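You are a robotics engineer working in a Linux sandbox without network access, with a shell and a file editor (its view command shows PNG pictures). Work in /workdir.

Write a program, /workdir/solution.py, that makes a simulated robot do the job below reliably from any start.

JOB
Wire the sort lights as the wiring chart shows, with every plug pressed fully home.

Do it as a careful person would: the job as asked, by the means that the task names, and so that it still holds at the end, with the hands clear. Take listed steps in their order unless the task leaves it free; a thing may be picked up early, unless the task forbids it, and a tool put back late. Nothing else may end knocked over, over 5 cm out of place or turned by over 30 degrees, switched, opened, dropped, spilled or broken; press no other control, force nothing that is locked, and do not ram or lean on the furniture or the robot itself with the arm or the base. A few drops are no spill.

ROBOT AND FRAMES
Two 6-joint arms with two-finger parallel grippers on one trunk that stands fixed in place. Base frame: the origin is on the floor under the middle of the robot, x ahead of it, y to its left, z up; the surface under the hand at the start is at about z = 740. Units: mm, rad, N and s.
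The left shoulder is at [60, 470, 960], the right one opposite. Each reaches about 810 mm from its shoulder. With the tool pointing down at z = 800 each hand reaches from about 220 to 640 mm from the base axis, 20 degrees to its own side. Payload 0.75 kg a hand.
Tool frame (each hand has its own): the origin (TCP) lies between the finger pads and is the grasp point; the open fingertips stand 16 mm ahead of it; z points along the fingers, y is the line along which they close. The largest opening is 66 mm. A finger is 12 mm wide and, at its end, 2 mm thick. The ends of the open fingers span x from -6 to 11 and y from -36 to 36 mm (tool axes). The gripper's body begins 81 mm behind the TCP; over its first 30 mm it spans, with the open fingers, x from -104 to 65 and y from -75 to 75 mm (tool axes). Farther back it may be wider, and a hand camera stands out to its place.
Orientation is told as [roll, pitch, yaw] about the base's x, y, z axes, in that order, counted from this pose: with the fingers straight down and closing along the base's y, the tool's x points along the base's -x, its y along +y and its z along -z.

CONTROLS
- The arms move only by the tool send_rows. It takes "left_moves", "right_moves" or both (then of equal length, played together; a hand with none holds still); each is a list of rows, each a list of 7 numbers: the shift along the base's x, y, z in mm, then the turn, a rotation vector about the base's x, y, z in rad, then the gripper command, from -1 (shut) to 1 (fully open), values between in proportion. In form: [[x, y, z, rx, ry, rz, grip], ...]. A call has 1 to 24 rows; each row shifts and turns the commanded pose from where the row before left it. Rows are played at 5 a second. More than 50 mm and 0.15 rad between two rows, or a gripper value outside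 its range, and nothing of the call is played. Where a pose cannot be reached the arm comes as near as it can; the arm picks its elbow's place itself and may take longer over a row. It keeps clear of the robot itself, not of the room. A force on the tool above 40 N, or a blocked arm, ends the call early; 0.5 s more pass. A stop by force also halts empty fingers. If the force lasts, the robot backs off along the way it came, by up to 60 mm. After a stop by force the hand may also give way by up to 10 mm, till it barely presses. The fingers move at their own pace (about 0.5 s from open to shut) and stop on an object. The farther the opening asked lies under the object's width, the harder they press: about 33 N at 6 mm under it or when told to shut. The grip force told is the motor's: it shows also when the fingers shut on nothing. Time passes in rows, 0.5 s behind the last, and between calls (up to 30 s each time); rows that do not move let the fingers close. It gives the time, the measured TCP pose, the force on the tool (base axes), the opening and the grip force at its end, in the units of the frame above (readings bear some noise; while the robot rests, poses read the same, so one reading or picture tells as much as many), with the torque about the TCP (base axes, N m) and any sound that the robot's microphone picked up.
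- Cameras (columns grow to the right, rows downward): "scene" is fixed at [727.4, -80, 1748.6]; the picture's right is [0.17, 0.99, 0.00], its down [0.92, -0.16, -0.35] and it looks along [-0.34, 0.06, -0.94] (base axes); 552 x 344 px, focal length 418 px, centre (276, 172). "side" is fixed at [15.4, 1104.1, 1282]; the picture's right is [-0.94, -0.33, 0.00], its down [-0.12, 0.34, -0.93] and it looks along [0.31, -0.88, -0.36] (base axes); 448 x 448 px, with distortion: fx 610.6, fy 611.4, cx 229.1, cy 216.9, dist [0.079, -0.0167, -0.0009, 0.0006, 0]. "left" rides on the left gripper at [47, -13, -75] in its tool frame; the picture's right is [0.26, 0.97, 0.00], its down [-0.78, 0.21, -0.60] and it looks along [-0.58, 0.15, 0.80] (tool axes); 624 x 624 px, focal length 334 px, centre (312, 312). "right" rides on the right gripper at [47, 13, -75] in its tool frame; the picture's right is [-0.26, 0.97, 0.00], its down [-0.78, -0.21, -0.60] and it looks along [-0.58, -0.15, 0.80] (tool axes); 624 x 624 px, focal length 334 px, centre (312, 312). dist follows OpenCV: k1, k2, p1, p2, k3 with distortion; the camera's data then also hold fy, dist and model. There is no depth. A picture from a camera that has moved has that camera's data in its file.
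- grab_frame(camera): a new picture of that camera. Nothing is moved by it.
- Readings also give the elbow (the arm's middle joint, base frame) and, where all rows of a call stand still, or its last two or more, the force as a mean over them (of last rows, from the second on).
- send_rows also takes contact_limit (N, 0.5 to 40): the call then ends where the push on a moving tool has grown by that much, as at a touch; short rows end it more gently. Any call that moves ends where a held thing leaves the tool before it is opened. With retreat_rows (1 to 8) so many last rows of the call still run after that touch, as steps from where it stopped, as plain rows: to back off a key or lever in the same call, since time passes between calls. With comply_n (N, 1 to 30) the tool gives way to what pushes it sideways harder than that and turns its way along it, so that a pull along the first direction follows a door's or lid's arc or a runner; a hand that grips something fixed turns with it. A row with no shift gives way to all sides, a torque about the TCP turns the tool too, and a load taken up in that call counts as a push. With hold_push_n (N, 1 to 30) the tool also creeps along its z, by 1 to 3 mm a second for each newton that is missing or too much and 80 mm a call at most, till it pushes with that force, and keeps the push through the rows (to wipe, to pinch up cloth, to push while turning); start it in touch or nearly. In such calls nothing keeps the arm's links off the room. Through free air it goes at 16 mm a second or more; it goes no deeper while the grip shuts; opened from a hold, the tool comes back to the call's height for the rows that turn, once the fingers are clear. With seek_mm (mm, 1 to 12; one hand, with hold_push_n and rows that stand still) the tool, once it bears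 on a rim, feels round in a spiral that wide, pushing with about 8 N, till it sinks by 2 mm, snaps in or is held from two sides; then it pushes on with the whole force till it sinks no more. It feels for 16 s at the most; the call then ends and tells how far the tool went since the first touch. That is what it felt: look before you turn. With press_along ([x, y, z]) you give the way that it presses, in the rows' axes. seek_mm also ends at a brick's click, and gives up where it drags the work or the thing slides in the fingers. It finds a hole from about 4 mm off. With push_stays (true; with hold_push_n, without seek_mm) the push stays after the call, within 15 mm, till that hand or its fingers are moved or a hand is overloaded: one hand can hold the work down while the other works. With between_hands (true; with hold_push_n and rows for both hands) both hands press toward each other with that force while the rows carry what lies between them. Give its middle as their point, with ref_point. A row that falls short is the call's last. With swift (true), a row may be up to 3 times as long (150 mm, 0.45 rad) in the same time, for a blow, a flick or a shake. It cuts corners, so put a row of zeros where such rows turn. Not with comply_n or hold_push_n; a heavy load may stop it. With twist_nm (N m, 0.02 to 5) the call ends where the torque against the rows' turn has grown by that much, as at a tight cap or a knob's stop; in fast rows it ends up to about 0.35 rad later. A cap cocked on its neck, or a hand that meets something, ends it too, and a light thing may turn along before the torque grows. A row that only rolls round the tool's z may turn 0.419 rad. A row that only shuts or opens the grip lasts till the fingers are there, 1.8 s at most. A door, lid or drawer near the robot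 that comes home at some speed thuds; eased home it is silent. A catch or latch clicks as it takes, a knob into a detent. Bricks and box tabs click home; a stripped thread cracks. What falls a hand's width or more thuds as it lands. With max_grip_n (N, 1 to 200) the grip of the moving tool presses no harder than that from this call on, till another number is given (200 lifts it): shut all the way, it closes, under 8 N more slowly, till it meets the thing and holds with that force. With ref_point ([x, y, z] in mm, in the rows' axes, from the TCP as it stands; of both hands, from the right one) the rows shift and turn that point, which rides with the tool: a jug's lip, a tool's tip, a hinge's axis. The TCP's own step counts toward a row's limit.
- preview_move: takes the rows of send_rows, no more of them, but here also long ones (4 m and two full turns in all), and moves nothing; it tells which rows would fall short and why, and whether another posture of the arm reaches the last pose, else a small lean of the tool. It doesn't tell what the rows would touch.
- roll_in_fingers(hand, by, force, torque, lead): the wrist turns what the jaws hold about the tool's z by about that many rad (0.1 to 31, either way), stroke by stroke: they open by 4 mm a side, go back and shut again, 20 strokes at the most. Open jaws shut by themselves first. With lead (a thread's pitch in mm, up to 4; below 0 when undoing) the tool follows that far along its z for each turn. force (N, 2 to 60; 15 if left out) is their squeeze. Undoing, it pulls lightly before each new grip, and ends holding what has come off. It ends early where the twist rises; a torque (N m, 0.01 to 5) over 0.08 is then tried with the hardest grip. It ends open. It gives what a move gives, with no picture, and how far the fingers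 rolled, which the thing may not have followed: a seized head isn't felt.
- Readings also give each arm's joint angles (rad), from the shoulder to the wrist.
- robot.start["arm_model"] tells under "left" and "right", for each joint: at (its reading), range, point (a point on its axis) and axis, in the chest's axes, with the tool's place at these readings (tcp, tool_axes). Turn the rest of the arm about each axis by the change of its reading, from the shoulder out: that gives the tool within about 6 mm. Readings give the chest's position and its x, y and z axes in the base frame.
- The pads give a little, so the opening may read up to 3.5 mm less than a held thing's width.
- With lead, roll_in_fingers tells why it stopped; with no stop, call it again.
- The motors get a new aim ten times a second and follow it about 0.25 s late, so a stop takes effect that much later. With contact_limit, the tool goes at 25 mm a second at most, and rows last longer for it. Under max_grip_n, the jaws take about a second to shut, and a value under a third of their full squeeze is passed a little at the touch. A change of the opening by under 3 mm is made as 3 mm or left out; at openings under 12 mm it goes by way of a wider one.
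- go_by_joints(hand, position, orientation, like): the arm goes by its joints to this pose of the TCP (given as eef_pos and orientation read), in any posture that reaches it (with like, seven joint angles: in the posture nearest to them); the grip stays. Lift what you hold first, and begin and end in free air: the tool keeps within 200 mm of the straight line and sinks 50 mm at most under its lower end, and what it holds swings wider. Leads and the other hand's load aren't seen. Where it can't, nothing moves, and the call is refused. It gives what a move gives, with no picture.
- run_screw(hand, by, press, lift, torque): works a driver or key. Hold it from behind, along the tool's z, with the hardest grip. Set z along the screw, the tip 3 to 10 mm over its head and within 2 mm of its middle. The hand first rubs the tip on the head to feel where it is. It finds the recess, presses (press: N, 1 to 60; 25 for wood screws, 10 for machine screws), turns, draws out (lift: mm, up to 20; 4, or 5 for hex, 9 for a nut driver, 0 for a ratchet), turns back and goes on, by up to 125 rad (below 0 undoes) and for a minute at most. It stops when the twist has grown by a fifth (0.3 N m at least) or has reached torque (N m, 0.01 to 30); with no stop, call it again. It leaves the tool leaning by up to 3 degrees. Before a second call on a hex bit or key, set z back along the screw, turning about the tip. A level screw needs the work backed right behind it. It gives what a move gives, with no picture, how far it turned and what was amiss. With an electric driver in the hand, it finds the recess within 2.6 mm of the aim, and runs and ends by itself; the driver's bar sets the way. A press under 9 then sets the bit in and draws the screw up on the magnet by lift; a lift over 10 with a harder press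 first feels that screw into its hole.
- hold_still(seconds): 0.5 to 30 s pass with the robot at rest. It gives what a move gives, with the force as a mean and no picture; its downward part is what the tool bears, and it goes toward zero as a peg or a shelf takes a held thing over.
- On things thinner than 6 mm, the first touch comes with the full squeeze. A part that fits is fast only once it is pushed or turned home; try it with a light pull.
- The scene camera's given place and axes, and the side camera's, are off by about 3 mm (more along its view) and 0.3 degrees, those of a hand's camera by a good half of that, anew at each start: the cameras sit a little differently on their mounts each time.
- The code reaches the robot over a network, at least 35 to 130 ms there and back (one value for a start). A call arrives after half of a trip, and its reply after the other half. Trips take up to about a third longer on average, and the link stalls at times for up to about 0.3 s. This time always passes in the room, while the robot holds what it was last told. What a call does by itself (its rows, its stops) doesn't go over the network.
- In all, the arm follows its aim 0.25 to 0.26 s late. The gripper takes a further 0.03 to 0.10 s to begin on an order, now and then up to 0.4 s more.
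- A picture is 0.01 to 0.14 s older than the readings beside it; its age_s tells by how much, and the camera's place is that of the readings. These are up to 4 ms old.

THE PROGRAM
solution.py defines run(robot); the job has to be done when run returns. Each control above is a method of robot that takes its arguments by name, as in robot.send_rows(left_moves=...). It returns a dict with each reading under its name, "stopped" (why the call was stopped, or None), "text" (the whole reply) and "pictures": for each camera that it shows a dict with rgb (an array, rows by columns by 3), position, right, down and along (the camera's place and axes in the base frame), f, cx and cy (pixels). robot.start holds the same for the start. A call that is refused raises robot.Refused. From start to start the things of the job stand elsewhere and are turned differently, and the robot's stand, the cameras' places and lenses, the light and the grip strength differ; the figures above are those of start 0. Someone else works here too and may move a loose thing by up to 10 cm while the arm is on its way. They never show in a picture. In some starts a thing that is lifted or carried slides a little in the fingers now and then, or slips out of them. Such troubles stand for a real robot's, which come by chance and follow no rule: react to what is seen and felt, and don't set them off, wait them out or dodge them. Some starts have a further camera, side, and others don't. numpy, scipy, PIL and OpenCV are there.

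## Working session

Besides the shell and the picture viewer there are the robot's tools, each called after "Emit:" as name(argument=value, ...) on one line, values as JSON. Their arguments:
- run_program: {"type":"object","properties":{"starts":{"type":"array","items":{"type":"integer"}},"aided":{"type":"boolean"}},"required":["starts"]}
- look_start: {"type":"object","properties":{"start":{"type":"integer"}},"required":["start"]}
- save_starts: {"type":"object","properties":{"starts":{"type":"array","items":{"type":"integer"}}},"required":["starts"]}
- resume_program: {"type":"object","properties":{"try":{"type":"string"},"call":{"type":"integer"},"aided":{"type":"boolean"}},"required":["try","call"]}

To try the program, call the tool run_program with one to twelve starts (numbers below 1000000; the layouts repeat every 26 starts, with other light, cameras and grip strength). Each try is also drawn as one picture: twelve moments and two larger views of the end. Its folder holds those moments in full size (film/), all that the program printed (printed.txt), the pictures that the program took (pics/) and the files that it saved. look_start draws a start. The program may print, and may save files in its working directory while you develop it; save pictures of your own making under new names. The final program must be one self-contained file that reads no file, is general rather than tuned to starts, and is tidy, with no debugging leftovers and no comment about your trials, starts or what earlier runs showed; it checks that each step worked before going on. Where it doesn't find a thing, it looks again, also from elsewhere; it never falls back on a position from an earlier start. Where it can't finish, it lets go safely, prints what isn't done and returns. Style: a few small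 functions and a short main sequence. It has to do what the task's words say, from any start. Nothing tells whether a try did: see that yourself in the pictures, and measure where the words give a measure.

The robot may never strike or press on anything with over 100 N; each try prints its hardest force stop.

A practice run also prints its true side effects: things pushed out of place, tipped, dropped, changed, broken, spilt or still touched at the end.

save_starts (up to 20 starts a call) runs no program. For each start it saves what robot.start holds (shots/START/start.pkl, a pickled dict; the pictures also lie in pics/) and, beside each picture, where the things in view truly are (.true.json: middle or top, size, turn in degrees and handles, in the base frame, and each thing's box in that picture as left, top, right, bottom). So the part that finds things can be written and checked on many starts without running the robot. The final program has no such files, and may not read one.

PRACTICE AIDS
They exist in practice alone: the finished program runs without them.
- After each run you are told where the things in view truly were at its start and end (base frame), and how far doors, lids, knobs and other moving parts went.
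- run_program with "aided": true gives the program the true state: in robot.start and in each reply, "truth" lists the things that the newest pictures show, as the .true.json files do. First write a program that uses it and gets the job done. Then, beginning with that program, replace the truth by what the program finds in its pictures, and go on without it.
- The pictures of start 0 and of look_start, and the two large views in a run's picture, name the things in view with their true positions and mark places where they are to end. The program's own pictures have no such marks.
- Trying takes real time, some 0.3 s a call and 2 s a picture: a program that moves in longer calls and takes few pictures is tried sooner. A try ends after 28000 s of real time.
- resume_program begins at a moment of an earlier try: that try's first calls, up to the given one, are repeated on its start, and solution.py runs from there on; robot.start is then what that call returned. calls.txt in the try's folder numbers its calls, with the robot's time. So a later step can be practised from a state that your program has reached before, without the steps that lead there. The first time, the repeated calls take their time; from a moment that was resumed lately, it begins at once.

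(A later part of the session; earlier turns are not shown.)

```bash
cd /workdir; cat dev/w_job.py
```

```text
from w_cell import *

from collections import namedtuple

CHART = [('link', 'B OUT', 'C IN'), ('link', 'C OUT', 'D IN'), ('link', 'D OUT', 'BUZZER IN'), ('link', 'A OUT', 'B IN'),
         ('link', 'CONTROLLER OUT', 'A IN'), ('scanner', 'SCANNER DATA', 'CONTROLLER DATA'), ('power', 'POWER DC', 'CONTROLLER DC')]
KINDS = {name: kind for kind, *names in CHART for name in names}
TURNS = {'link': (0, 180), 'scanner': (0, 180), 'power': (0, -30, 30, -60, 60)}
GRIP_BACK, GRIP_AHEAD = 20.0, 8.5
FINGER_CORNER = np.array([10.0, 0.0, 16.0])
HOVER = 24.0
UPRIGHT = np.c_[-Z, -Y, -X]
PROBES = (((0, 0), (-2, 0), (2, 0)), ((-1, 1.6), (1, -1.6), (-4, 0), (4, 0)), ((-1, -1.6), (1, 1.6), (0, 0), (-6, 0), (6, 0)))
Grasp = namedtuple('Grasp', 'cost plug arm lean pose posture')


class Lost(Trouble):
    """A plug is found nowhere on the bench."""


def measured(cell, seen):
    """The full pose of a spotted plug, from a closer look if need be; None if it is no plug."""
    plug = fit_lying([seen.view], seen)
    if plug.score < 0.6 or np.linalg.norm(plug.middle() - plug.view.place) > 330:
        again = cell.look_for_plugs(patch(seen.middle(), 40, 40), 210)
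        plug = max((fit_lying([each.view], each) for each in again if each.kind == seen.kind and same_place(each, seen, 20)), key=lambda plug: plug.score, default=None)
    if plug is None or plug.score < 0.45:
        cell.loose = [each for each in cell.loose if not same_place(each, seen, 8)]
        return None
    return plug


def cord_end(cell, plug):
    """Where a plug's cord is seen to lead: 1 onto the units, -1 to another loose plug, 0 out of sight."""
    path = trace_cord(plug.view, plug)
    for other in cell.loose:
        if other.kind == plug.kind and not same_place(other, plug, 15):
            near = np.linalg.norm(plug.view.on_plane(path, BENCH + 7) - other.middle(), axis=1) < 8
            if near.any() and near.argmax() > 25 and near.argmax() > len(path) - 9:
                return -1
    return int(plug.view.on_plane(path, TOP)[:, 0].max() > cell.survey.state[0] + FRONT + 4)


def partner_of(cell, plug):
    """The loose plug that lies abreast of this one, and so most likely belongs to its lead; or None."""
    def mismatch(other):
        along, aside, _ = (other.middle() - plug.middle()) @ rot(np.arctan2(plug.axes[1, 0], plug.axes[0, 0]) * Z)
        return abs(along) + 0.2 * abs(aside) + 100 * np.linalg.norm(other.axes[:2, 0] - plug.axes[:2, 0])

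    return min((other for other in cell.loose if other.kind == plug.kind and not same_place(other, plug, 15) and mismatch(other) < 70), key=mismatch, default=None)


def find_lead(cell, kind, names):
    """The plugs of the loose lead of this kind that lies nearest to these sockets."""
    def known():
        return sorted((plug for plug in cell.loose if plug.kind == kind), key=lambda plug: abs(plug.middle()[1] - middle))

    middle = np.mean([cell.socket(name)[1] for name in names])
    half_done = sum(KINDS[name] == kind for name in cell.seated) % 2
    for attempt in range(7):
        if not known() or attempt == 3:
            cell.sweep()
            continue
        nearest = known()[0]
        found = cell.look_for_plugs(patch((nearest.middle() + (partner_of(cell, nearest) or nearest).middle()) / 2 - 30 * X, 70, 70), 230)
        cell.loose = [plug for plug in cell.loose if not (half_done and plug in found and cord_end(cell, plug) > 0)]
        if known() and known()[0] in found:
            plugs = [measured(cell, plug) for plug in known() if plug in found and same_place(plug, known()[0], 75)]
            if any(plugs):
                return [plug for plug in plugs if plug]
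    raise Lost(f'no {kind} lead is found')


def find_free_end(cell, kind, name):
    """The loose plug of the lead that sits in this socket."""
    def merit(plug):
        if kind != 'link':
            return 2 + plug.score
        expected = same_place(plug, cell.expected, 30) and plug.axes[:, 0] @ cell.expected.axes[:, 0] > 0.7
        unmoved, paired = any(same_place(plug, old, 8) for old in cell.untouched), partner_of(cell, plug) is not None
        return 2 * cord_end(cell, plug) - plug.axes[0, 0] + expected - 1.5 * unmoved - paired

    at, y = cell.expected.middle() + 15 * X, cell.socket(name)[1]
    for middle, least in ((at, 1.5), (cell.bench(100, y), 1.5), (cell.bench(110, y + 120), 1.5), (cell.bench(110, y - 120), 1.5), (cell.bench(210, y), 0.5),
                          (cell.bench(70, y + 50), 0.5), (cell.bench(70, y - 50), 0.5), (cell.bench(130, y + 190), 0), (cell.bench(130, y - 190), 0), (at, -0.9)):
        found = cell.look_for_plugs(patch(middle, 90, 100), 270, np.array([0.2, 0, -1]))
        found = [plug for plug in found if plug.kind == kind and np.linalg.norm(plug.middle() - cell.socket(name)) < 340]
        LOG('  merits', *[(round(merit(plug), 1), cord_end(cell, plug)) for plug in found])  # DEV
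        for seen in sorted((plug for plug in found if merit(plug) > least), key=merit, reverse=True):
            plug = measured(cell, seen)
            if plug:
                cell.expected = plug
                return [plug]
    raise Lost(f'the other end of the lead in {name} is not found')


def held_pose(kind, lean, by_faces=False):
    """Where a plug sits in the fingers: leaning from their line toward the hand's camera, held by its sides or by its broad faces."""
    along = rot(np.radians(lean) * Y) @ Z
    wide = np.cross(along, -Y) if by_faces else -Y
    return Plug(kind, GRIP_AHEAD * Z + GRIP_BACK * along, np.c_[along, wide, np.cross(along, wide)])


def edgewise(held):
    """Whether the fingers hold a plug by its broad faces."""
    return abs(held.axes[1, 1]) < 0.7


def crooked(arm, held):
    """Whether the fingers have caught a plug by its corners."""
    return arm.opening > BODY[held.kind][1] - 0.2


def tool_for(held, place, axes):
    """The tool pose that puts a held plug at this place, with these axes."""
    R = axes @ held.axes.T
    return place - R @ held.place, R


def grasp_pose(plug, lean, skew=0):
    """The tool pose in which the fingers close level on a lying plug, turned from its line by skew (degrees)."""
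    along = rot(np.radians(skew) * Z) @ plug.axes[:, 0]
    level = unit(np.cross(Z, along))
    return tool_for(held_pose(plug.kind, lean), plug.at(-GRIP_BACK * X) + GRIP_BACK * along, np.c_[along, level, np.cross(along, level)])


def upright_at(cell, kind, name, height, turn=0):
    """Place and axes of a plug whose tip is this high over a socket."""
    return cell.socket(name) + (height + SHELL[kind][0]) * Z, rot((cell.survey.state[3] + np.radians(turn)) * Z) @ UPRIGHT


def free_room(cell, places):
    """How far these places are from the other loose plugs and from the cords behind them."""
    clutter = np.array([other.at(-back * X) for other in cell.untouched for back in range(0, 181, 30)] + [9999 * X])
    return min(np.linalg.norm((clutter - place)[:, :2], axis=1).min() for place in places)


def landing_place(cell, first, second, bend):
    """A free place before the row for the lead's other plug to come down; it lies flat most often on the side away from the cord's bend."""
    a, b = cell.socket(first)[1], cell.socket(second)[1]

    def merit(y):
        room = free_room(cell, [cell.bench(before, y) for before in (200, 160, 120)])
        return min(room, 75) - 0.25 * abs(y - a - np.clip(b - a, -100, 100) / 2) - 0.5 * max(0, 110 - y * np.sign(b)) + 0.4 * np.clip(bend * (a - y), -30, 50)

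    return cell.bench(215, max(cell.before_row(a + np.arange(-110, 111, 10)), key=merit))


def lifting(held, pose, whole):
    """The poses that raise a plug from the bench, or its whole lead."""
    p, R = pose
    poses = [[(p + 60 * Z - 10 * R[:, 2] * (X + Y), rot(yaw * Z) @ R, 4 * abs(yaw)) for yaw in (0, -0.3, 0.3)]]
    if whole:
        poses.append([(np.r_[(p - back * R @ held.axes[:, 0])[:2], 1000], rot(angle * R[:, 1]) @ R, abs(back - 40) / 40 + abs(angle - 0.25))
                      for back in (0, 40, 90) for angle in (-0.3, 0.25, 0.6)])
    return poses


def trailing(arm, landing, end):
    """The poses that let a hanging plug down at the landing place, and trail its cord toward the end pose."""
    p, R = end
    return [[(place - 50 * pitch * X, rot(yaw * Z) @ rot(pitch * Y) @ R, (pitch + abs(yaw)) / share) for pitch in (0, 0.35, 0.7) for yaw in (0, 0.5 * arm.sign)]
            for place, share in ((landing + 290 * Z - 20 * X, 1), (landing + 240 * Z - 20 * X, 1), ((landing + p) / 2 * (X + Y) + 940 * Z, 0.5))]


def entries(cell, arm, held, names):
    """The sockets and turns with which this hand can push its plug home, and their costs."""
    for name, turn in itertools.product(names, TURNS[held.kind]):
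        home = tool_for(held, *upright_at(cell, held.kind, name, -SHELL[held.kind][0], turn))
        strains = [strain(q) for q in arm.postures(*home) if roomy(q)]
        if strains and cell.clearance(*home) > (3.5 if edgewise(held) else 2):
            outer = abs(cell.socket(name)[1]) > min(abs(cell.socket(other)[1]) for other in names)
            yield 1.5 * min(strains) + 2 * (1 - unit(home[1][:2, 2])[0]) + 1.5 * outer, name, turn


def plan_carry(cell, arm, held, pose, names, bend, start=None):
    """Postures, socket, turn and landing place of the best way from the pose of a grasp to above a socket; or None."""
    for _, name, turn in sorted(entries(cell, arm, held, names)):
        hover = tool_for(held, *upright_at(cell, held.kind, name, HOVER, turn))
        landing = landing_place(cell, name, *set(names) - {name}, bend) if len(names) == 2 else None
        poses = lifting(held, pose, len(names) == 2) + (trailing(arm, landing, hover) if len(names) == 2 else []) + [[(*hover, 0)]]
        keys = route(arm, poses, start)[1] if start is not None else route(arm, [[(*pose, 0)]] + poses)[1]
        if keys:
            return keys, name, turn, landing


def crowding(plug):
    """How much of other leads lies where the fingers have to go."""
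    clutter = np.maximum.reduce([lead_mask(plug.view, kind) for kind in BODY])
    beside = [(a - GRIP_BACK, k * (BODY[plug.kind][1] / 2 + b), -4) for a in range(-9, 10, 3) for b in (6, 8, 10, 12) for k in (1, -1)]
    return float(plug.view.sample(clutter, plug.view.project(plug.at(np.array(beside)))).mean())


def grasps(cell, plug, arm):
    """Every way for this arm to take a plug; ways that have failed cost more."""
    crowd = 12 * crowding(plug)
    for lean, skew in itertools.product(range(44, 125, 4), (0, -12, 12)):
        p, R = grasp_pose(plug, lean, skew)
        near = p - 32 * R[:, 2] + 6 * Z
        room = min(cell.clearance(p, R), cell.clearance(near, R))
        postures = [q for q in arm.postures(p, R) if roomy(q) and arm.straight(q, near, R)] if room > 3 else []
        failed = sum(2 + 2 * (old.arm.side == arm.side and abs(lean - old.lean) < 7) for old in cell.tried if same_place(old.plug, plug, 12))
        for q in postures:
            yield Grasp(crowd + failed + abs(skew) / 3 + ((lean - 56) / 10) ** 2 + 3 * ramp(room, 15, 3) + strain(q), plug, arm, lean, (p, R), q)


def bend_of(cell, plug):
    """To which side of a plug its cord turns: 1 to the left, -1 to the right, 0 if that is not known."""
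    partner = partner_of(cell, plug)
    return np.sign(np.cross(plug.axes[:, 0], partner.middle() - plug.middle())[2]) if partner else 0


def plan_grasp(cell, plugs, names):
    """The grasp that leads best to one of the sockets or, failing that, lets the plug be laid elsewhere."""
    options = []
    for plug, arm in itertools.product(plugs, cell.arms):
        bend = bend_of(cell, plug) if len(names) == 2 else 0
        for grasp in grasps(cell, plug, arm):
            options.append((grasp.cost + 12, grasp, None))
            for cost, name, _ in sorted(entries(cell, arm, held_pose(plug.kind, grasp.lean), names))[:1]:
                onward = np.sign(sum(SOCKETS[other] - SOCKETS[name] for other in names))
                options.append((grasp.cost + cost + 0.8 * bend * onward, grasp, bend))
    for _, grasp, bend in sorted(options, key=lambda option: option[0]):
        if bend is None or plan_carry(cell, grasp.arm, held_pose(grasp.plug.kind, grasp.lean), grasp.pose, names, bend):
            return grasp
    raise Trouble('no hand can take the plug')


def found_again(view, plug):
    """The plug as a near view shows it, which may be some way from where it was expected."""
    found, span = fit_lying([plug.view, view], plug), np.arange(-60, 60, 1.5)
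    if found.score < 0.62:
        spotted = spot_plugs(view, plug.kind, plug.middle()[0] + span, plug.middle()[1] + span, plug.ground)
        found = max([found] + [fit_lying([view], seen) for seen in spotted if same_place(seen, plug, 22)], key=lambda each: each.score)
    KEEP('near', view, plug=found, before=plug)  # DEV
    LOG('near', found.score, found.middle(), describe(found), 'was', plug.middle(), describe(plug))  # DEV
    if found.score < 0.45 or not same_place(found, plug, 22) or unit(found.axes[:2, 0]) @ unit(plug.axes[:2, 0]) < 0.93:
        raise Trouble('the plug is not where it was seen')
    return found


def come_near(cell, grasp, names):
    """Look at the plug from just above it, and amend the grasp by what that shows."""
    arm, (p, R), opening = grasp.arm, grasp.pose, BODY[grasp.plug.kind][1] + 18
    near = arm.solve(p - 32 * R[:, 2] + 6 * Z, R, grasp.posture)
    high = arm.solve(p - 50 * R[:, 2] + 45 * Z, R, grasp.posture)
    cell.go(arm, near if high is None or np.abs(high - near).max() > 1 else high)
    arm.grip = opening / 33 - 1
    arm.travel(arm.swing(arm.q, near))
    if abs(arm.opening - opening) > 4:
        arm.set_opening(opening)
    plug = found_again(cell.picture(arm), grasp.plug)
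    on_side = plug.kind != 'power' and abs(plug.axes[2, 1]) > 0.75

    def cost(other):
        return other.cost + abs(other.lean - grasp.lean) / 5 + 5 * (not any(entries(cell, arm, held_pose(plug.kind, other.lean, on_side), names)))

    options = [other for other in grasps(cell, plug, arm) if arm.straight(arm.q, other.pose[0] - 22 * other.pose[1][:, 2], other.pose[1])]
    if not options:
        raise Trouble('the hand cannot take the plug as it lies')
    return min(options, key=cost)


def pick(cell, grasp, names):
    """Take a plug, and tell how it sits in the fingers."""
    arm, (_, width, thickness) = grasp.arm, BODY[grasp.plug.kind]
    try:
        grasp = come_near(cell, grasp, names)
    finally:
        cell.tried.append(grasp)
    p, R = grasp.pose
    floor = grasp.plug.ground - 16 * R[2, 2] + 6 * abs(R[2, 0])
    p = np.r_[p[:2], max(p[2], floor)]
    arm.line(p - 22 * R[:, 2], R, 8)
    arm.line(p - 12 * R[:, 2], R, 6)
    arm.settle(0 * Z, p - 9 * R[:, 2], R, 1.3, 3)
    try:
        arm.line(p - (1.5 if p[2] < floor + 1.5 else 0) * Z, R, 4)
    except Trouble:
        arm.set_opening(min(arm.opening + 30, 66))
        LOG('SPREAD', arm.opening, arm.pose()[0] - p, arm.reply[arm.side + '_force'])  # DEV
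        raise Trouble('a finger has come down on something, and has tried to wipe it aside')
< truncated lines 283-350 >
...home, R = tool_for(held, socket, axes)
        if held.score < 0.2 or cell.clearance(home, R) < 0:
            raise Trouble('the plug sits badly in the fingers')
        ahead = unit(R[:, 2] * (X + Y))
        if any(probe(arm, held, socket, socket + forth * ahead + aside * np.cross(Z, ahead), R) for forth, aside in offsets):
            return
        arm.line(home + (HOVER + SHELL[held.kind][0]) * Z, R, 8)
    raise Trouble(f'the plug does not find the socket {name}')


def let_go(arm, kind):
    """Ease off, open the fingers a little and draw them back."""
    if arm.aim is not None:
        arm.push(0 * Z, 0)
    arm.set_opening(BODY[kind][1] + 13)
    arm.back_off(50, 14)


def standing(cell, view, name):
    """The plug that stands in a socket and how high it is above home; None if there is none."""
    kind = KINDS[name]
    socket, axes = socket_in_view(cell, view, kind, name)
    plug = fit_near(view, Plug(kind, socket + 2 * Z, axes), np.array([6, 0.8, 0.6, 0.05, 0.05, 0.03]), [(rise, 0, 0, 0, 0, 0) for rise in (2, -2, -6)])
    filled = view.sample(lead_mask(view, kind), view.project(plug.middle() + CORNERS * [4, 3, 9])).mean()
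    KEEP('stand', view, plug=plug)  # DEV
    LOG('standing', name, plug.score, filled, plug.place - socket, np.degrees(turn_of(axes.T @ plug.axes)))  # DEV
    return (plug, plug.place[2] - socket[2]) if filled > 0.5 else (None, np.inf)


def press_back(arm, plug, R):
    """Push on the back of a standing plug, with a fingertip on either side of its cord; one that does not snap is rocked free."""
    back = plug.at(-BODY[plug.kind][0] * X)
    arm.line(back + 7 * Z - R @ (FINGER_CORNER + 25 * Z), R, 12)
    arm.line(back + 7 * Z - R @ FINGER_CORNER, R, 8)
    arm.settle(FINGER_CORNER, back + 3 * Z, R, 0.9)
    arm.set_opening(8)
    arm.nudge(FINGER_CORNER, back - Z, R)
    for force in (7, 13, 18, 22, 24, 26, 28, 30, 31):
        height = arm.pose()[0][2]
        arm.push(FINGER_CORNER, force)
        LOG('  back', force, arm.pose()[0] + arm.pose()[1] @ FINGER_CORNER - back, arm.reply[arm.side + '_force'], arm.opening, arm.snapped)  # DEV
        if (arm.snapped and force > 22 or arm.force > 32) and height - arm.pose()[0][2] < 0.4:
            break
    for size, way in itertools.product((6, 10), (Y, -Y, X, -X)):
        snapped = arm.snapped
        arm.push(FINGER_CORNER, force - 2 * (arm.force > 32), size * way * (not snapped))
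        LOG('  rock', size * way, arm.pose()[0] + arm.pose()[1] @ FINGER_CORNER - back, arm.reply[arm.side + '_force'], arm.opening, arm.snapped)  # DEV
        if snapped:
            return


def press_home(cell, arm, name):
    """With the open hand just before a socket: press its plug till it has been heard to snap and is seen to be home."""
    cell.home.discard(name)
    for presses in range(5):
        plug, gap = standing(cell, cell.picture(arm), name)
        if plug is None:
            cell.seated.remove(name)
            raise Trouble(f'the plug has not stayed in {name}')
        if presses and arm.snapped and gap < 0.5 + 0.7 * presses:
            cell.home.add(name)
        if name in cell.home or presses == 4:
            return
        CHECK(cell, 'back', arm=arm, plug=plug, name=name)  # DEV
        try:
            press_back(arm, plug, arm.pose()[1])
        except Trouble as trouble:
            print(f'pressing in {name}: {trouble}')
            LOG('TROUBLE in press', trouble)  # DEV
        let_go(arm, plug.kind)


def resting_places(cell, kind, names, anchor, y, far):
    """Places near y where a plug could lie flat for a hand that reaches one of the sockets, with their costs."""
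    def takes(arm, plug, lean, skew):
        pose = grasp_pose(plug, lean, skew)
        return any(roomy(q) and strain(q) < 2.5 for q in arm.postures(*pose)) and cell.clearance(*pose) > 8

    grips = [(arm, lean) for arm in cell.arms for lean in (48, 56, 64, 72) if any(entries(cell, arm, held_pose(kind, lean), names))]
    if anchor:
        spots = itertools.product((205, 175, 145), cell.before_row(y + np.arange(-180, 181, 30)), (180, 145, 215))
    else:
        spots = itertools.product((150, 120, 90), cell.before_row(y + np.arange(-480, 481, 20)), (0, -25, 25))
    for before, across, heading in spots:
        plug = cell.lying(kind, before, across, heading)
        if not anchor or np.linalg.norm(plug.place - cell.socket(anchor)) < 250:
            doubt = np.mean([not any(takes(arm, plug, lean, skew) for arm, lean in grips) for skew in (-18, 0, 18)])
            crowd = ramp(free_room(cell, [plug.place, plug.at(-40 * X)]), 55, 15)
            yield 12 * doubt + 5 * crowd + abs(across - y) / 70 + abs(before - (205 if far else 145)) / 30 + 2 * abs(plug.axes[1, 0]) + np.random.rand(), plug


def resting_poses(cell, held, plug):
    """Tool poses that set a held plug down there, with their costs; one held by its faces is tipped over, this way and that by turns."""
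    slants = [(35, 25), (35, 155), (25, 33), (25, 147)] if edgewise(held) else [(0, 0), (15, 0), (30, 0)]
    for pitch, roll in slants:
        tipped = Plug(held.kind, plug.place, plug.axes @ rot(np.radians(pitch) * Y) @ rot(np.radians(roll) * X))
        p, R = tool_for(held, plug.place + (BENCH + 4 - tipped.lowest()) * Z, tipped.axes)
        if cell.clearance(p, R) > 2:
            yield p, R, 5 * ((roll > 90) == cell.turnovers % 2) if edgewise(held) else pitch / 20


def stretching(cell, anchor, plug, p, R):
    """The poses, before a plug is laid, that draw its anchored cord nearly straight, so that the cord's bend comes to lie on the bench."""
    out = (plug.place - cell.socket(anchor)) * (X + Y)
    return [[(p + 50 * Z + unit(out) * reach - out, R, (295 - reach) / 20) for reach in (295, 270, 245, np.linalg.norm(out))]]


def lay_down(cell, arm, held, names, anchor, origin):
    """Put the plug flat on the bench, where a hand can take it and bring it to its socket; else back at its origin."""
    awry = edgewise(held) or crooked(arm, held)
    y = np.mean([cell.socket(name)[1] for name in (*names, anchor)]) if anchor else origin[0][1]
    options = []
    for cost, plug in sorted(resting_places(cell, held.kind, names, anchor, y, anchor and awry), key=lambda option: option[0]):
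        if options and cost > min(option[0] for option in options):
            break
        for p, R, more in resting_poses(cell, held, plug):
            poses = lifting(held, arm.pose(), False) + (stretching(cell, anchor, plug, p, R) if anchor and awry else [])
            way, keys = route(arm, poses + [[(p + 45 * Z, R, 0)], [(p, R, 0)]], arm.q)
            if keys:
                options.append((cost + more + 0.5 * way, plug, keys[1:-1], p, R))
    if not options:
        options = [(0, held.carried(*origin), route(arm, [[(origin[0] + 30 * Z, origin[1], 0)]], arm.q)[1][1:], origin[0] + 3 * Z, origin[1])]
    _, plug, keys, p, R = min(options, key=lambda option: option[0])
    LOG('LAY DOWN', plug.middle(), describe(plug), describe(held.carried(p, R)), len(options), _)  # DEV
    cell.loose, cell.expected, cell.turnovers = cell.loose + [plug], plug, cell.turnovers + edgewise(held)
    for q in keys:
        arm.travel(cell.way(arm, q, 15))
    arm.line(p, R, 10)
    arm.set_opening(BODY[held.kind][1] + 14)
    arm.back_off(40, 30)


def seat(cell, arm, held, names, anchor, bend):
    """Bring the plug in the hand to one of these sockets and press it home, or at least lay it where that can be done."""
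    origin = arm.pose()
    try:
        plan = None if crooked(arm, held) else plan_carry(cell, arm, held, origin, names, bend, arm.q)
        if plan is None:
            raise Trouble('this hand cannot bring the plug to its socket as it holds it')
        keys, name, turn, landing = plan
        LOG('CARRY', name, turn, landing, bend, 'Q' if edgewise(held) else '')  # DEV
        if not anchor:
            cell.expected = cell.lying(held.kind, 140, landing[1], 180)
        for q in keys[1:]:
            arm.travel(cell.way(arm, q, 15, 30 if anchor and q is keys[-1] else 0))
        insert(cell, arm, held, name, turn)
    except Trouble as trouble:
        LOG('TROUBLE holding', trouble, arm.opening)  # DEV
        if arm.opening > 9:
            lay_down(cell, arm, held, names, anchor, origin)
        elif not anchor:
            cell.loose = [plug for plug in cell.loose if plug.kind != held.kind]
        raise
    cell.seated.append(name)
    let_go(arm, held.kind)
    press_home(cell, arm, name)
    LOG('SEATED', name, arm.reply['time_s'], *['PROUD'] * (name not in cell.home))  # DEV


def plug_in(cell, plugs, names, anchor):
    """Take one of these plugs and seat it in one of these sockets."""
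    grasp = plan_grasp(cell, plugs, names)
    plug, bend = grasp.plug, bend_of(cell, grasp.plug)
    LOG('PLAN', names, grasp.arm.side, grasp.lean, plug.middle(), describe(plug), plug.score, crowding(plug), grasp.posture, grasp.cost)  # DEV
    own = [plug] if anchor else [plug, partner_of(cell, plug) or plug]
    cell.untouched = [other for other in cell.loose if not any(same_place(other, each, 15) for each in own)]
    held = pick(cell, grasp, names)
    cell.loose = list(cell.untouched)
    seat(cell, grasp.arm, held, names, anchor, bend)


def come_before(cell, name, distance):
    """Bring an open hand so far before a seated plug; gives the arm and the turn with which it would hold the plug."""
    kind, held = KINDS[name], held_pose(KINDS[name], 56)
    _, turn, arm = min(((cost, turn, arm) for arm in cell.arms for cost, _, turn in entries(cell, arm, held, [name])),
                       key=lambda option: option[0], default=(0, 0, cell.arms[int(cell.socket(name)[1] < 0)]))
    p, R = tool_for(held, *upright_at(cell, kind, name, -SHELL[kind][0], turn))
    postures = arm.postures(p - distance * R[:, 2] + 14 * Z, R)
    if not postures:
        raise Trouble(f'no hand reaches {name}')
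    cell.go(arm, min(postures, key=lambda q: strain(q) + 0.2 * np.abs(q - arm.q).sum()))
    if abs(arm.opening - BODY[kind][1] - 13) > 5:
        arm.set_opening(BODY[kind][1] + 13)
    return arm, turn


def pull_out(arm, held, p, R):
    """Take a seated plug in this pose, and pull till it is out."""
    arm.line(p - 16 * R[:, 2], R, 8)
    arm.settle(0 * Z, p - 12 * R[:, 2], R, 1.0, 4)
    arm.line(p, R, 4)
    arm.set_opening(0)
    for force, way in zip(range(6, 47, 2), itertools.cycle((Y, X, -Y, -X))):
        arm.push(held.tip(), -force, 3 * way * (force > 20))
        LOG('  pull', force, arm.pose()[0] - p, arm.reply[arm.side + '_force'], arm.opening)  # DEV
        if arm.pose()[0][2] > p[2] + SHELL[held.kind][0]:
            return
    raise Trouble('the plug does not come out')


def plug_anew(cell, name):
    """Pull a seated plug out and seat it again; that also lays its lead's other plug afresh, if this is loose."""
    LOG('ANEW', name)  # DEV
    arm, turn = come_before(cell, name, 50)
    view, held = cell.picture(arm), held_pose(KINDS[name], 56)
    cell.home.discard(name)
    if standing(cell, view, name)[0] is None:
        cell.seated.remove(name)
        raise Trouble(f'the plug has not stayed in {name}')
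    pull_out(arm, held, *tool_for(held, *socket_in_view(cell, view, held.kind, name, turn)))
    cell.seated.remove(name)
    seat(cell, arm, held, *progress(cell, next(names for _, *names in CHART if name in names)), 0)


def recover(cell, task, trouble):
    """Say what went wrong, open the hand that was at work and lift it clear."""
    print(f'{task}: {trouble}')
    LOG('TROUBLE', trouble)  # DEV
    for arm in cell.busy:
        try:
            arm.set_opening(max(arm.opening, 32))
            if arm.pose()[0][2] < 900:
                arm.back_off(35, 40)
        except Trouble as further:
            print(f'lifting the {arm.side} hand: {further}')


def progress(cell, names):
    """Those of a lead's sockets that are still empty, and the one that is not."""
    return [name for name in names if name not in cell.seated], next((name for name in names if name in cell.seated), None)


def connect(cell, kind, names):
    """Put the two plugs of one lead into these sockets."""
    failures = 0
    for _ in range(24):
        waiting, anchor = progress(cell, names)
        if not waiting:
            return
        CHECK(cell, 'step')  # DEV
        try:
            if anchor and failures >= 7:
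                failures = 0
                plug_anew(cell, anchor)
            else:
                plug_in(cell, find_free_end(cell, kind, anchor) if anchor else find_lead(cell, kind, names), waiting, anchor)
            failures = 0
        except Trouble as trouble:
            failures += 7 if isinstance(trouble, Lost) else 1
            recover(cell, ' - '.join(names), trouble)
            if isinstance(trouble, Lost) and not anchor:
                return


def press_again(cell, name):
    """Go back to a seated plug and press it home; if it will not go, plug it in anew."""
    LOG('AGAIN', name)  # DEV
    arm, _ = come_before(cell, name, 50)
    arm.snapped = name in cell.home and standing(cell, cell.picture(arm), name)[1] < 2.5
    press_home(cell, arm, name)
    if name not in cell.home:
        plug_anew(cell, name)


def check_row(cell):
    """Look along the seated plugs, and see to those that are not home."""
    view, faced = None, np.inf
    for name in sorted(cell.seated, key=SOCKETS.get):
        try:
            if abs(SOCKETS[name] - faced) > 60 or view.sample(view.free, view.project(cell.socket(name) + 15 * Z + CORNERS * [7, 9, 15])).min() < 1:
                view, faced = cell.picture(come_before(cell, name, 100)[0]), SOCKETS[name]
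            if standing(cell, view, name)[1] > 2 or name not in cell.home:
                press_again(cell, name)
        except Trouble as trouble:
            recover(cell, name, trouble)


def survey_bench(cell):
    """Learn the errors of the arms, and where the leads lie."""
    for step in (cell.calibrate, cell.sweep):
        for _ in range(3):
            try:
                step()
                break
            except Trouble as trouble:
                recover(cell, 'looking over the bench', trouble)


def finish(cell):
    """Take both hands clear, and say what is not done."""
    for arm in cell.arms:
        try:
            cell.park(arm)
        except Trouble as trouble:
            print(f'parking the {arm.side} arm: {trouble}')
    missing = [name for name in SOCKETS if name not in cell.home]
    print(f'Not done: no plug is home in {", ".join(missing)}.' if missing else 'All leads are wired, and their plugs pressed home.')


CELL = []  # DEV
def run(robot):
    cell = Cell(robot)
    survey_bench(cell)
    for _ in range(3):
        for kind, *names in CHART:
            connect(cell, kind, names)
        CHECK(cell, 'final')  # DEV
        check_row(cell)
        if len(cell.home) == len(SOCKETS):
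            break
    finish(cell)
```

```bash
cd /workdir; sed -n 280,355p dev/w_job.py
```

```text
        arm.set_opening(min(arm.opening + 30, 66))
        LOG('SPREAD', arm.opening, arm.pose()[0] - p, arm.reply[arm.side + '_force'])  # DEV
        raise Trouble('a finger has come down on something, and has tried to wipe it aside')
    p, R = arm.pose()
    arm.set_opening(0)
    taken = grasp.plug.carried(-R.T @ p, R.T)
    lean = np.degrees(np.arctan2(taken.axes[0, 0], taken.axes[2, 0]))
    LOG('picked', arm.opening, arm.reply[arm.side + '_grip_force'], taken.place, grasp.lean, np.degrees(np.arcsin(taken.axes[1, 0])), lean)  # DEV
    if not thickness - 3.5 < arm.opening < np.hypot(width, thickness) + 2:
        raise Trouble('the fingers do not hold the plug')
    held = held_pose(taken.kind, lean, width > thickness and arm.opening < (width + thickness) / 2 - 1.3)
    held.place = taken.place * [1, 0, 1]
    return held


def held_in_view(arm, view, held):
    """Measure the plug in the fingers, where it may have slid or turned."""
    p, R = arm.pose()
    expected = held.carried(p, R)
    order = [0, 2, 1, 3, 5, 4] if edgewise(held) else [0, 1, 2, 3, 4, 5]
    found = fit_near(view, expected, np.array([3, 1.5, 3, 0.02, 0.08, 0.02])[order], [np.array([0, 0, 0, 0, pitch, 0])[order] for pitch in (-0.08, 0, 0.08)])
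    if found.score < 0.38:
        starts = [np.array([ahead, 0, 0, 0, pitch, 0])[order] for ahead in (-7, 0, 7) for pitch in (-0.35, 0, 0.35)]
        slid = fit_near(view, expected, np.array([8, 1.5, 5, 0.03, 0.4, 0.03])[order], starts)
        found = slid if slid.score > found.score + 0.09 else found
    KEEP('held', view, plug=found, before=expected)  # DEV
    LOG('held', found.score, (found.place - expected.place) @ expected.axes, np.degrees(turn_of(expected.axes.T @ found.axes)))  # DEV
    return found.carried(-R.T @ p, R.T)


def socket_in_view(cell, view, kind, name, turn=0):
    """Place of the socket and axes for its plug, as this picture shows them."""
    place, axes = upright_at(cell, kind, name, -SHELL[kind][0], turn)
    if view.change is None:
        return place, axes
    seen_from, back = view.place + view.change[:3], rot(-view.change[3:])
    LOG('socket', name, view.place + back @ (place - seen_from) - place, np.degrees(view.change[3:]))  # DEV
    return view.place + back @ (place - seen_from), back @ axes


def probe(arm, held, socket, goal, R):
    """Set the tip down at the goal and press; tells whether the plug has gone in."""
    tip, length = held.tip(), SHELL[held.kind][0]
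    arm.line(goal + 10 * Z - R @ tip, R, 6)
    arm.line(goal + 4 * Z - R @ tip, R, 3)
    arm.settle(tip, goal + 2 * Z, R, 0.7)
    arm.nudge(tip, goal - 2 * Z, R)
    for force, least in ((6, -3), (11, 0.14 * length), (14, 0.25 * length), (17, 0.36 * length), (19, 0.4 * length)):
        arm.push(tip, force)
        p, A = arm.pose()
        depth = socket[2] - (p + A @ tip)[2]
        LOG('  probe', goal - socket, force, p + A @ tip - socket, np.degrees(turn_of(A @ R.T)), arm.reply[arm.side + '_force'], arm.snapped)  # DEV
        if arm.snapped or depth > 0.7 * length:
            break
        if depth < least:
            KEEP('miss', CELL[0].picture(arm))  # DEV
            arm.push(tip, 0)
            return False
    return True


def insert(cell, arm, held, name, turn):
    """From above the socket: line the plug up and feel it into the hole."""
    CHECK(cell, 'hover', arm=arm, held=held, name=name, turn=turn)  # DEV
    CELL[:] = [cell]  # DEV
    arm.snapped = False
    for offsets in PROBES:
        view = cell.picture(arm)
        held = held_in_view(arm, view, held)
        socket, axes = socket_in_view(cell, view, held.kind, name, turn)
        home, R = tool_for(held, socket, axes)
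        if held.score < 0.2 or cell.clearance(home, R) < 0:
            raise Trouble('the plug sits badly in the fingers')
        ahead = unit(R[:, 2] * (X + Y))
        if any(probe(arm, held, socket, socket + forth * ahead + aside * np.cross(Z, ahead), R) for forth, aside in offsets):
            return
```

```bash
cd /workdir; cat dev/w_arm.py dev/w_cell.py
```

```text
import cv2
import numpy as np
from scipy.spatial.transform import Rotation

from devlog import *  # DEV
X, Y, Z = np.eye(3)
DOWN = np.diag([-1.0, 1.0, -1.0])
UPPER_ARM, FOREARM, HAND = np.array([59.55, 0.0, 300.0]), 300.0, 199.7
LIMITS = np.array([[-3.05, -1.81, 0.04, -3.05, -1.83, -3.05], [3.05, 1.22, 3.10, 3.05, 2.19, 3.05]])
STIFFNESS = np.array([175, 200, 300, 40, 80, 16.0])
LEAD_LOW = np.array([-0.002, -0.044, -0.012, -0.004, -0.002, -0.005])
LEAD_HIGH = np.array([0.002, -0.006, 0.003, 0.003, 0.006, 0.003])


def rot(v):
    return cv2.Rodrigues(np.asarray(v, float))[0]


def turn_of(R):
    return Rotation.from_matrix(R).as_rotvec()


def unit(v):
    return v / np.linalg.norm(v)


def tool_axes(yaw=0.0, tilt=0.0, roll=0.0):
    """Fingers down, leant forward by tilt, turned by yaw and rolled about themselves (degrees)."""
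    yaw, tilt, roll = np.radians([yaw, tilt, roll])
    return rot(yaw * Z) @ rot(-tilt * Y) @ DOWN @ rot(roll * Z)


def forward(sign, q):
    """Tool place, tool axes and Jacobian of an arm; sign is -1 for the left one."""
    R, at, axes, points = np.eye(3), np.array([60.0, -470.0 * sign, 960.0]), [], []
    for angle, axis, link in zip(q, (sign * Z, Y, Y, sign * Z, Y, sign * Z), (0 * Z, UPPER_ARM, FOREARM * Z, 0 * Z, 0 * Z, HAND * Z)):
        axes.append(R @ axis)
        points.append(at)
        R = R @ rot(axis * angle)
        at = at + R @ link
    return at, R, np.vstack([np.cross(axes, at - np.array(points)).T, np.transpose(axes)])


def inverse(sign, p, R):
    """The two elbow-up postures for a tool pose, or none if it is out of reach."""
    w = p - HAND * R[:, 2] - [60.0, -470.0 * sign, 960.0]
    upper, reach = np.linalg.norm(UPPER_ARM), np.linalg.norm(w)
    bend = (reach ** 2 - upper ** 2 - FOREARM ** 2) / (2 * upper * FOREARM)
    if abs(bend) > 0.985:
        return []
    bend, slant, heading = np.arccos(bend), np.arctan2(UPPER_ARM[0], UPPER_ARM[2]), np.arctan2(w[1], w[0])
    q2 = np.arctan2(np.hypot(w[0], w[1]), w[2]) - np.arctan2(FOREARM * np.sin(bend), upper + FOREARM * np.cos(bend)) - slant
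    M = (rot(heading * Z) @ rot((q2 + bend + slant) * Y)).T @ R
    return [np.array([sign * heading, q2, bend + slant, sign * np.arctan2(k * M[1, 2], k * M[0, 2]),
                      k * np.arccos(np.clip(M[2, 2], -1, 1)), sign * np.arctan2(k * M[2, 1], -k * M[2, 0])]) for k in (1, -1)]


class Trouble(Exception):
    """A step did not work, and has to be made anew."""


class Arm:
    """An arm that is moved in true coordinates; its soft joints are led by what their friction and weight take."""

    def __init__(self, robot, side):
        self.robot, self.side, self.sign = robot, side, -1 if side == 'left' else 1
        self.offsets, self.shift = np.zeros(6), np.zeros(3)
        self.grip, self.aim, self.snapped = 1.0, None, False
        self.take(robot.start)

    def take(self, reply):
        self.reply = reply
        self.q = np.delete(reply[self.side + '_joint angles'], 2)
        self.opening, self.force = reply[self.side + '_opening'], np.linalg.norm(reply[self.side + '_force'])
        [LOG('HEARD', line) for line in reply.get('text', '').split('\n') if line.startswith('heard')]  # DEV
        self.snapped |= any(line.startswith('heard') and ('snap' in line or 'click' in line) for line in reply.get('text', '').split('\n'))

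    def forward(self, q):
        p, R, J = forward(self.sign, q + self.offsets)
        return p + self.shift, R, J

    def pose(self):
        p, R, _ = self.forward(self.q)
        return p + self.reply[self.side + '_eef_pos'] - forward(self.sign, self.q)[0], R

    def distance_to(self, q):
        return np.linalg.norm(self.pose()[0] - self.forward(q)[0])

    def postures(self, p, R):
        found = [q - self.offsets for q in inverse(self.sign, p - self.shift, R)]
        return [q for q in found if np.all((q > LIMITS[0] + 0.04) & (q < LIMITS[1] - 0.04))]

    def solve(self, p, R, near):
        found = self.postures(p, R)
        return min(found, key=lambda q: np.abs(q - near).sum()) if found else None

    def straight(self, q, p, R, step=25.0):
        """Postures along a straight line from posture q to a pose; None if the wrist would have to flip."""
        a, A, _ = self.forward(q)
        shift, turn, path = p - a, turn_of(R @ A.T), [q]
        count = int(max(np.linalg.norm(shift) / step, np.linalg.norm(turn) / 0.1)) + 1
        for t in np.arange(1, count + 1) / count:
            path.append(self.solve(a + t * shift, rot(t * turn) @ A, path[-1]))
            if path[-1] is None or np.abs(path[-1] - path[-2]).max() > 0.6:
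                return None
        return path[1:]

    def swing(self, q, goal, hump=0.0):
        """Postures that turn the wrist's joints evenly while the tool goes straight, or over a hump, to the goal."""
        a, b, path = self.forward(q)[0], self.forward(goal)[0], []
        count = int(max(np.linalg.norm(b - a) / 28, np.abs(goal - q).max() / 0.13)) + 1
        for t in np.arange(1, count + 1) / count:
            between = q + t * (goal - q)
            for _ in range(3):
                p, _, J = self.forward(between)
                between[:3] += np.linalg.solve(J[:3, :3].T @ J[:3, :3] + 3000 * np.eye(3), J[:3, :3].T @ (a + t * (b - a) + hump * np.sin(np.pi * t) * Z - p))
                between[2] = max(between[2], 0.5)
            path.append(between)
        return path[:-1] + [goal]

    def jump(self, q):
        """Go to a posture by the joints; False if the robot refuses."""
        aim = q + np.where(q > self.q, LEAD_HIGH, LEAD_LOW)
        p, R, _ = forward(self.sign, aim)
        try:
            self.take(self.robot.go_by_joints(hand=self.side, position=p.tolist(), like=np.insert(aim, 2, 0).tolist(),
                                              orientation=Rotation.from_matrix(R @ DOWN).as_euler('xyz').tolist()))
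        except self.robot.Refused:
            LOG('REFUSED', self.side, self.q, q, self.forward(q)[0])  # DEV
            return False
        LOG('jump', self.side, self.forward(q)[0], q, self.q - q, self.reply['time_s'])  # DEV
        self.aim = None if self.reply['stopped'] else aim
        if self.reply['stopped']:
            raise Trouble(self.reply['stopped'])
        return True

    def send(self, rows):
        try:
            self.take(self.robot.send_rows(**{self.side + '_moves': [[*map(float, row), self.grip] for row in rows]}))
        except self.robot.Refused as refusal:
            self.aim = None
            raise Trouble(str(refusal))
        if self.reply['stopped']:
            self.aim = None
            raise Trouble(self.reply['stopped'])

    def play(self, aims):
        poses, rows = [forward(self.sign, q) for q in [self.aim, *aims]], []
        for (a, A, _), (b, B, _) in zip(poses, poses[1:]):
            row = np.r_[b - a, turn_of(B @ A.T)]
            parts = int(max(np.linalg.norm(row[:3]) / 49, np.linalg.norm(row[3:]) / 0.148)) + 1
            rows += [row / parts] * parts
        for i in range(0, len(rows), 24):
            self.send(rows[i:i + 24])
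        self.aim = aims[-1]

    def follow(self, path):
        if self.aim is None:
            self.aim = self.q + (LEAD_LOW + LEAD_HIGH) / 2
        aims, lead = [], np.clip(self.aim - self.q, LEAD_LOW, LEAD_HIGH)
        for a, b in zip([self.q, *path], path):
            lead = np.where(b - a > 2e-4, LEAD_HIGH, np.where(b - a < -2e-4, LEAD_LOW, lead))
            aims.append(b + lead)
        self.play(aims)
        if self.distance_to(path[-1]) > 11:
            self.aim = None
        LOG('follow', self.side, len(path), self.forward(path[-1])[0], path[-1], self.q - path[-1], self.reply['time_s'])  # DEV

    def travel(self, path):
        """Go along a path in free air; by the joints, piece by piece, where the wrist is nearly straight."""
        bends = np.array([self.q, *path])[:, 4]
        if self.aim is not None and (bends.min() > 0.25 or bends.max() < -0.25):
            self.follow(path)
        else:
            for piece in np.array_split(np.array(path), len(path) // 7 + 1):
                if not self.jump(piece[-1]):
                    self.follow(piece)
        if self.aim is None or np.abs(self.q - path[-1]).max() > 0.25:
            self.jump(path[-1])
        if self.distance_to(path[-1]) > 30:
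            raise Trouble('the arm has not arrived')

    def line(self, p, R, step=20.0):
        path = self.straight(self.q, p, R, step)
        if path is None:
            raise Trouble('no straight way')
        if self.aim is not None or not self.jump(path[-1]):
            self.follow(path)
        if self.aim is None:
            raise Trouble('the arm has not arrived')

    def back_off(self, back, up):
        """Draw the hand upward and, as far as its reach allows, back along its fingers, whatever it was last told."""
        p, R = self.pose()
        shifts = [up * Z - share * back * R[:, 2] for share in (1, 0.6, 0.3, 0)]
        shift = next((shift for shift in shifts if any(q[2] > 0.5 for q in self.postures(p + shift, R))), shifts[-1])
        self.aim = None
        self.send([np.r_[shift, 0 * Z] / 3] * 3)

    def set_opening(self, opening):
        self.grip = max(opening / 33.0 - 1.0, -1.0)
        self.send([np.zeros(6)])

    def nudge(self, point, goal, R):
        """One small correction that brings a point (in tool axes) to the goal; only joints with a real need are stirred."""
        a, A = self.pose()
        J, weight = self.forward(self.q)[2], np.array([1, 1, 0.5, 60, 60, 60])
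        J[:3] += np.cross(J[3:].T, A @ point).T
        J, error = J * weight[:, None], np.r_[goal - a - A @ point, turn_of(R @ A.T)] * weight
        need, lead = np.linalg.solve(J.T @ J + 300 * np.eye(6), J.T @ error), self.aim - self.q
        edge = np.where(need > 0, np.clip(lead, LEAD_HIGH - 0.002, LEAD_HIGH + 0.012), np.clip(lead, LEAD_LOW - 0.012, LEAD_LOW + 0.002))
        self.play([np.where(np.abs(need) > [0.0007, 0.002, 0.002, 0.003, 0.002, 0.004], self.q + need + edge, self.aim + 0.5 * need)])

    def settle(self, point, goal, R, within, tries=8):
        for _ in range(tries):
            a, A = self.pose()
            error = a + A @ point - goal
            LOG('  settle', error)  # DEV
            if np.linalg.norm(error[:2]) < within and error[2] < 1.5:
                return
            self.nudge(point, goal + np.clip(error[2], -2, 0) * Z, R)

    def push(self, point, force, aside=0 * X):
        """Aim the joints so that the hand bears down, or pulls up, with this force at a point (in tool axes), and leans aside with that one."""
        _, R, J = self.forward(self.q)
        way, load = np.linalg.lstsq(J, np.r_[-Z, 0 * Z], rcond=1e-4)[0] * np.sign(force), aside - force * Z
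        edge = (LEAD_LOW + LEAD_HIGH) / 2 + (LEAD_HIGH - LEAD_LOW) / 2 * np.tanh(way / 5e-4)
        aim = self.q + edge + J.T @ np.r_[load, np.cross(R @ point, load)] / 1000 / STIFFNESS
        self.play([(self.aim + aim) / 2, aim])
from w_plug import *
import copy

HAND_POINTS = np.array([(x, y, z) for z, xs, ys in ((-10, (-10, 10), (-22, 22)), (-35, (-16, 16), (-32, 32)), (-60, (-22, 22), (-42, 0, 42)),
                                                    (-81, (-32, 32), (-75, -38, 0, 38, 75)), (-111, (-32, 32), (-75, 0, 75)),
                                                    (-72, (65,), (-25, 25)), (-100, (65,), (-25, 25)),
                                                    (-81, (-104, -80, -55), (-22, 0, 22)), (-120, (-104, -70), (-22, 22)),
                                                    (-170, (-40, 40), (-40, 40))) for x in xs for y in ys], float)
TRUNK = np.array([(-300, -610, 0), (187, 610, 845)])


def roomy(q):
    """Whether a posture leaves every joint some way to go."""
    return q[1] < 1.13 and 0.6 < q[2] < 2.85 and max(abs(q[3]), abs(q[5])) < 2.9


def strain(q):
    """How poor a posture is: nearly stretched, nearly folded, or with the wrist nearly straight or wound up."""
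    stretch = max(ramp(q[1], 1.0, 1.13), ramp(q[2], 0.9, 0.6))
    return 3 * stretch + 3 * ramp(q[2], 2.55, 2.85) + 3 * ramp(abs(q[4]), 0.45, 0.15) + 2 * ramp(max(abs(q[3]), abs(q[5])), 2.3, 2.9)


def detour(arm, a, b):
    """The cost of going between two postures, with the turning that the tool does beyond need."""
    turns = [arm.forward(a + t * (b - a))[1] for t in (0, 0.25, 0.5, 0.75, 1)]
    angle = lambda A, B: np.arccos(np.clip((np.sum(A * B) - 1) / 2, -1, 1))
    return 0.2 * np.abs(b - a)[3:].sum() + 1.5 * (sum(map(angle, turns, turns[1:])) - angle(turns[0], turns[-1]))


def route(arm, poses, start=None):
    """The cheapest postures for a list of poses, each with its choices of (place, axes, cost); and that cost."""
    best = [(0.0, [] if start is None else [start])]
    for choices in poses:
        options = [(q, cost + 0.5 * strain(q)) for p, R, cost in choices for q in arm.postures(p, R) if roomy(q)]
        if not options:
            return np.inf, []
        best = [min(((total + cost + (detour(arm, path[-1], q) if path else 0), path + [q]) for total, path in best), key=lambda way: way[0]) for q, cost in options]
    return min(best, key=lambda way: way[0])


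def patch(middle, deep, wide):
    """A grid of points round a place."""
    return np.array([middle + a * deep * X + b * wide * Y for a in np.linspace(-1, 1, 7) for b in np.linspace(-1, 1, 7)])


class Cell:
    """The two arms, and what is known of the bench."""

    def __init__(self, robot):
        self.robot = robot
        self.arms = [Arm(robot, 'left'), Arm(robot, 'right')]
        self.survey = Survey(*locate_row(robot.start['pictures']))
        self.busy, self.seated, self.loose, self.untouched, self.tried = list(self.arms), [], [], [], []
        self.home, self.expected, self.turnovers = set(), None, 0
        for arm in self.arms:
            p, R = arm.pose()
            arm.eye = View(robot.start['pictures'][arm.side], arm.side)
            arm.eye.place, arm.eye.axes, arm.eye.bench = (arm.eye.place - p) @ R, R.T @ arm.eye.axes, bench_colour(arm.eye)

    def socket(self, name):
        return self.survey.point(SOCKETS[name] * Y)

    def bench(self, before, y):
        """The place on the bench that lies so far before the line of sockets."""
        return np.array([self.survey.state[0] - before, y, BENCH])

    def lying(self, kind, before, y, heading):
        """A plug that would lie flat at such a place, with its tip this way (degrees)."""
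        return Plug(kind, self.bench(before, y) + 7 * Z, rot(np.radians(heading) * Z))

    def before_row(self, ys):
        """Those of these places across the bench that lie before the row, and not beyond its ends."""
        return [y for y in ys if -545 < y - self.survey.state[1] < 215]

    def picture(self, arm):
        view = View(self.robot.grab_frame(camera=arm.side)['pictures'][arm.side], arm.side, arm.opening)
        view.bench, view.change = arm.eye.bench, self.survey.update(view, arm.sign, arm.q, self.seated)
        for each in self.arms:
            each.offsets, each.shift = np.split(self.survey.errors(each.sign)[:9], [6])
        return view

    def clearance(self, p, R, arches=False):
        """How far the hand, its fingertips aside, stays from bench, units, chart, trunk, and seated plugs or the arches of their cords."""
        boxes = [((-900, -900, -200), (900, 900, BENCH - TOP)), ((FRONT, -560, -50), (BACK, 266, 0)),
                 ((BAND, -560, -50), (BACK, 266, 26)), ((115, -600, -50), (400, 400, 300)), TRUNK - self.survey.state[:3]]
        reach = np.array([45, 20, 130]) if arches else np.array([7, 9, 45])
        boxes += [(SOCKETS[name] * Y - reach, SOCKETS[name] * Y + reach) for name in self.seated]
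        low, high = np.transpose(boxes, (1, 0, 2))
        points = (p + HAND_POINTS @ R.T - self.survey.state[:3])[:, None]
        outside = np.maximum(low - points, points - high)
        return (np.linalg.norm(np.maximum(outside, 0), axis=2) + np.minimum(outside.max(2), 0)).min()

    def way(self, arm, q, margin, hump=0, arches=False):
        """A path to a posture, with as small a hump as keeps the hand clear."""
        room = lambda path: min(self.clearance(*arm.forward(each)[:2], arches) for each in path)
        margin = min(margin, room([arm.q, q]) - 3)
        paths = [arm.swing(arm.q, q, hump + more) for more in (0, 40, 90, 160)]
        return next((path for path in paths if room(path) > margin), max(paths, key=room))

    def move(self, arm, q):
        room = [self.clearance(*arm.forward(arm.q + t * (q - arm.q))[:2], True) for t in np.linspace(0, 1, 16)]
        if min(room) < min(30, room[0] - 3, room[-1] - 3) or not arm.jump(q):
            arm.travel(self.way(arm, q, 30, arches=True))

    def park(self, arm):
        place = np.array([360.0, -440.0 * arm.sign, 1010.0])
        options = [q for roll in (0, 180) for q in arm.postures(place, tool_axes(25 * arm.sign, 10, roll))]
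        self.move(arm, min(options, key=lambda q: np.abs(q - arm.q).sum()))
        self.busy = [each for each in self.busy if each is not arm]

    def go(self, arm, q):
        """Bring an empty hand to a posture, once the other arm is out of the way."""
        for other in [each for each in self.busy if each is not arm]:
            self.park(other)
        self.busy = [arm]
        self.move(arm, q)

    def viewpoints(self, arm, points, distance, wish):
        """Postures from which the hand's camera sees these points, with their costs."""
        eye = copy.copy(arm.eye)
        for yaw, tilt, roll, low in itertools.product(range(-90, 91, 30), (-15, 5, 25, 45), (0, 180), (-0.12, -0.3)):
            R = tool_axes(yaw, tilt, roll)
            sight = R @ unit(np.array([low, -0.06 * arm.sign, 1]))
            eye.place, eye.axes = points.mean(0) - distance * sight, R @ arm.eye.axes
            p = eye.place - R @ arm.eye.place
            postures = [q for q in arm.postures(p, R) if roomy(q)]
            if postures and self.clearance(p, R) > 25:
                cost = 14 * (1 - eye.shows(points).mean()) + 4 * np.linalg.norm(sight - unit(wish)) + 5 * ramp(self.clearance(p, R, True), 40, 0)
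                yield from ((cost + 0.7 * strain(q) + np.abs(q - arm.q).sum() / 4 + 1.5 * (arm not in self.busy), arm, q) for q in postures)

    def look(self, points, distance, wish=-Z, arms=None):
        """A picture of these points, taken about along the wished direction with the fingers open."""
        options = [option for arm in arms or self.arms for option in self.viewpoints(arm, points, distance, wish)]
        if not options:
            raise Trouble('no place to look from')
        _, arm, q = min(options, key=lambda option: option[0])
        self.go(arm, q)
        if arm.opening < 60:
            arm.set_opening(66)
        return self.picture(arm)

    def look_for_plugs(self, points, distance, wish=-Z, arms=None):
        """The loose plugs on a patch of the bench; they replace what was remembered there."""
        view, row = self.look(points, distance, wish, arms), self.survey.state[0]
        xs, ys = np.arange(row - 330, row - 10, 1.5), points[:, 1].mean() + np.arange(-240, 240, 1.5)
        in_sight = lambda plug: view.shows(plug.middle() + CORNERS * [14, 14, 0]).all() and abs(plug.middle()[1] - ys.mean()) < 220
        found = [plug for kind in BODY for plug in spot_plugs(view, kind, xs, ys, BENCH) if in_sight(plug) and 35 < row - plug.middle()[0] < 300]
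        self.loose = [old for old in self.loose if not in_sight(old) and not any(same_place(old, new, 15) for new in found)] + found
        KEEP('look', view, plugs=found)  # DEV
        LOG('look', points.mean(0), view.shows(points).mean(), *[(p.kind[0], *p.middle()[:2].round().astype(int).tolist(), round(describe(p)[0]), round(p.score, 2)) for p in found])  # DEV
        return found

    def calibrate(self):
        """Let each hand see the row from postures that differ much, which brings out the errors of its joints."""
        for arm in self.arms:
            points, used = patch(self.bench(-10, -270 * arm.sign) + (TOP - BENCH) * Z, 40, 100), []
            points[:, 1] += np.clip(points[:, 1].mean(), self.socket('D IN')[1], self.socket('SCANNER DATA')[1]) - points[:, 1].mean()
            options = [option for distance in (190, 260) for option in self.viewpoints(arm, points, distance, np.array([0.5, 0, -1]))]
            for _ in range(4):
                q = min(options, key=lambda option: option[0] - 2.5 * min((np.linalg.norm(option[2] - old) for old in used), default=0))[2]
                used.append(q)
                self.go(arm, q)
                KEEP('cal', self.picture(arm))  # DEV
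                continue  # DEV
                self.picture(arm)

    def sweep(self):
        """Look over the whole bench before the row."""
        for y in np.linspace(220, -460, 5) + self.survey.state[1]:
            self.look_for_plugs(patch(self.bench(135, y), 85, 115), 310, arms=[self.arms[int(y < 0)]])


def same_place(a, b, within):
    return np.linalg.norm((a.middle() - b.middle())[:2]) < within
```

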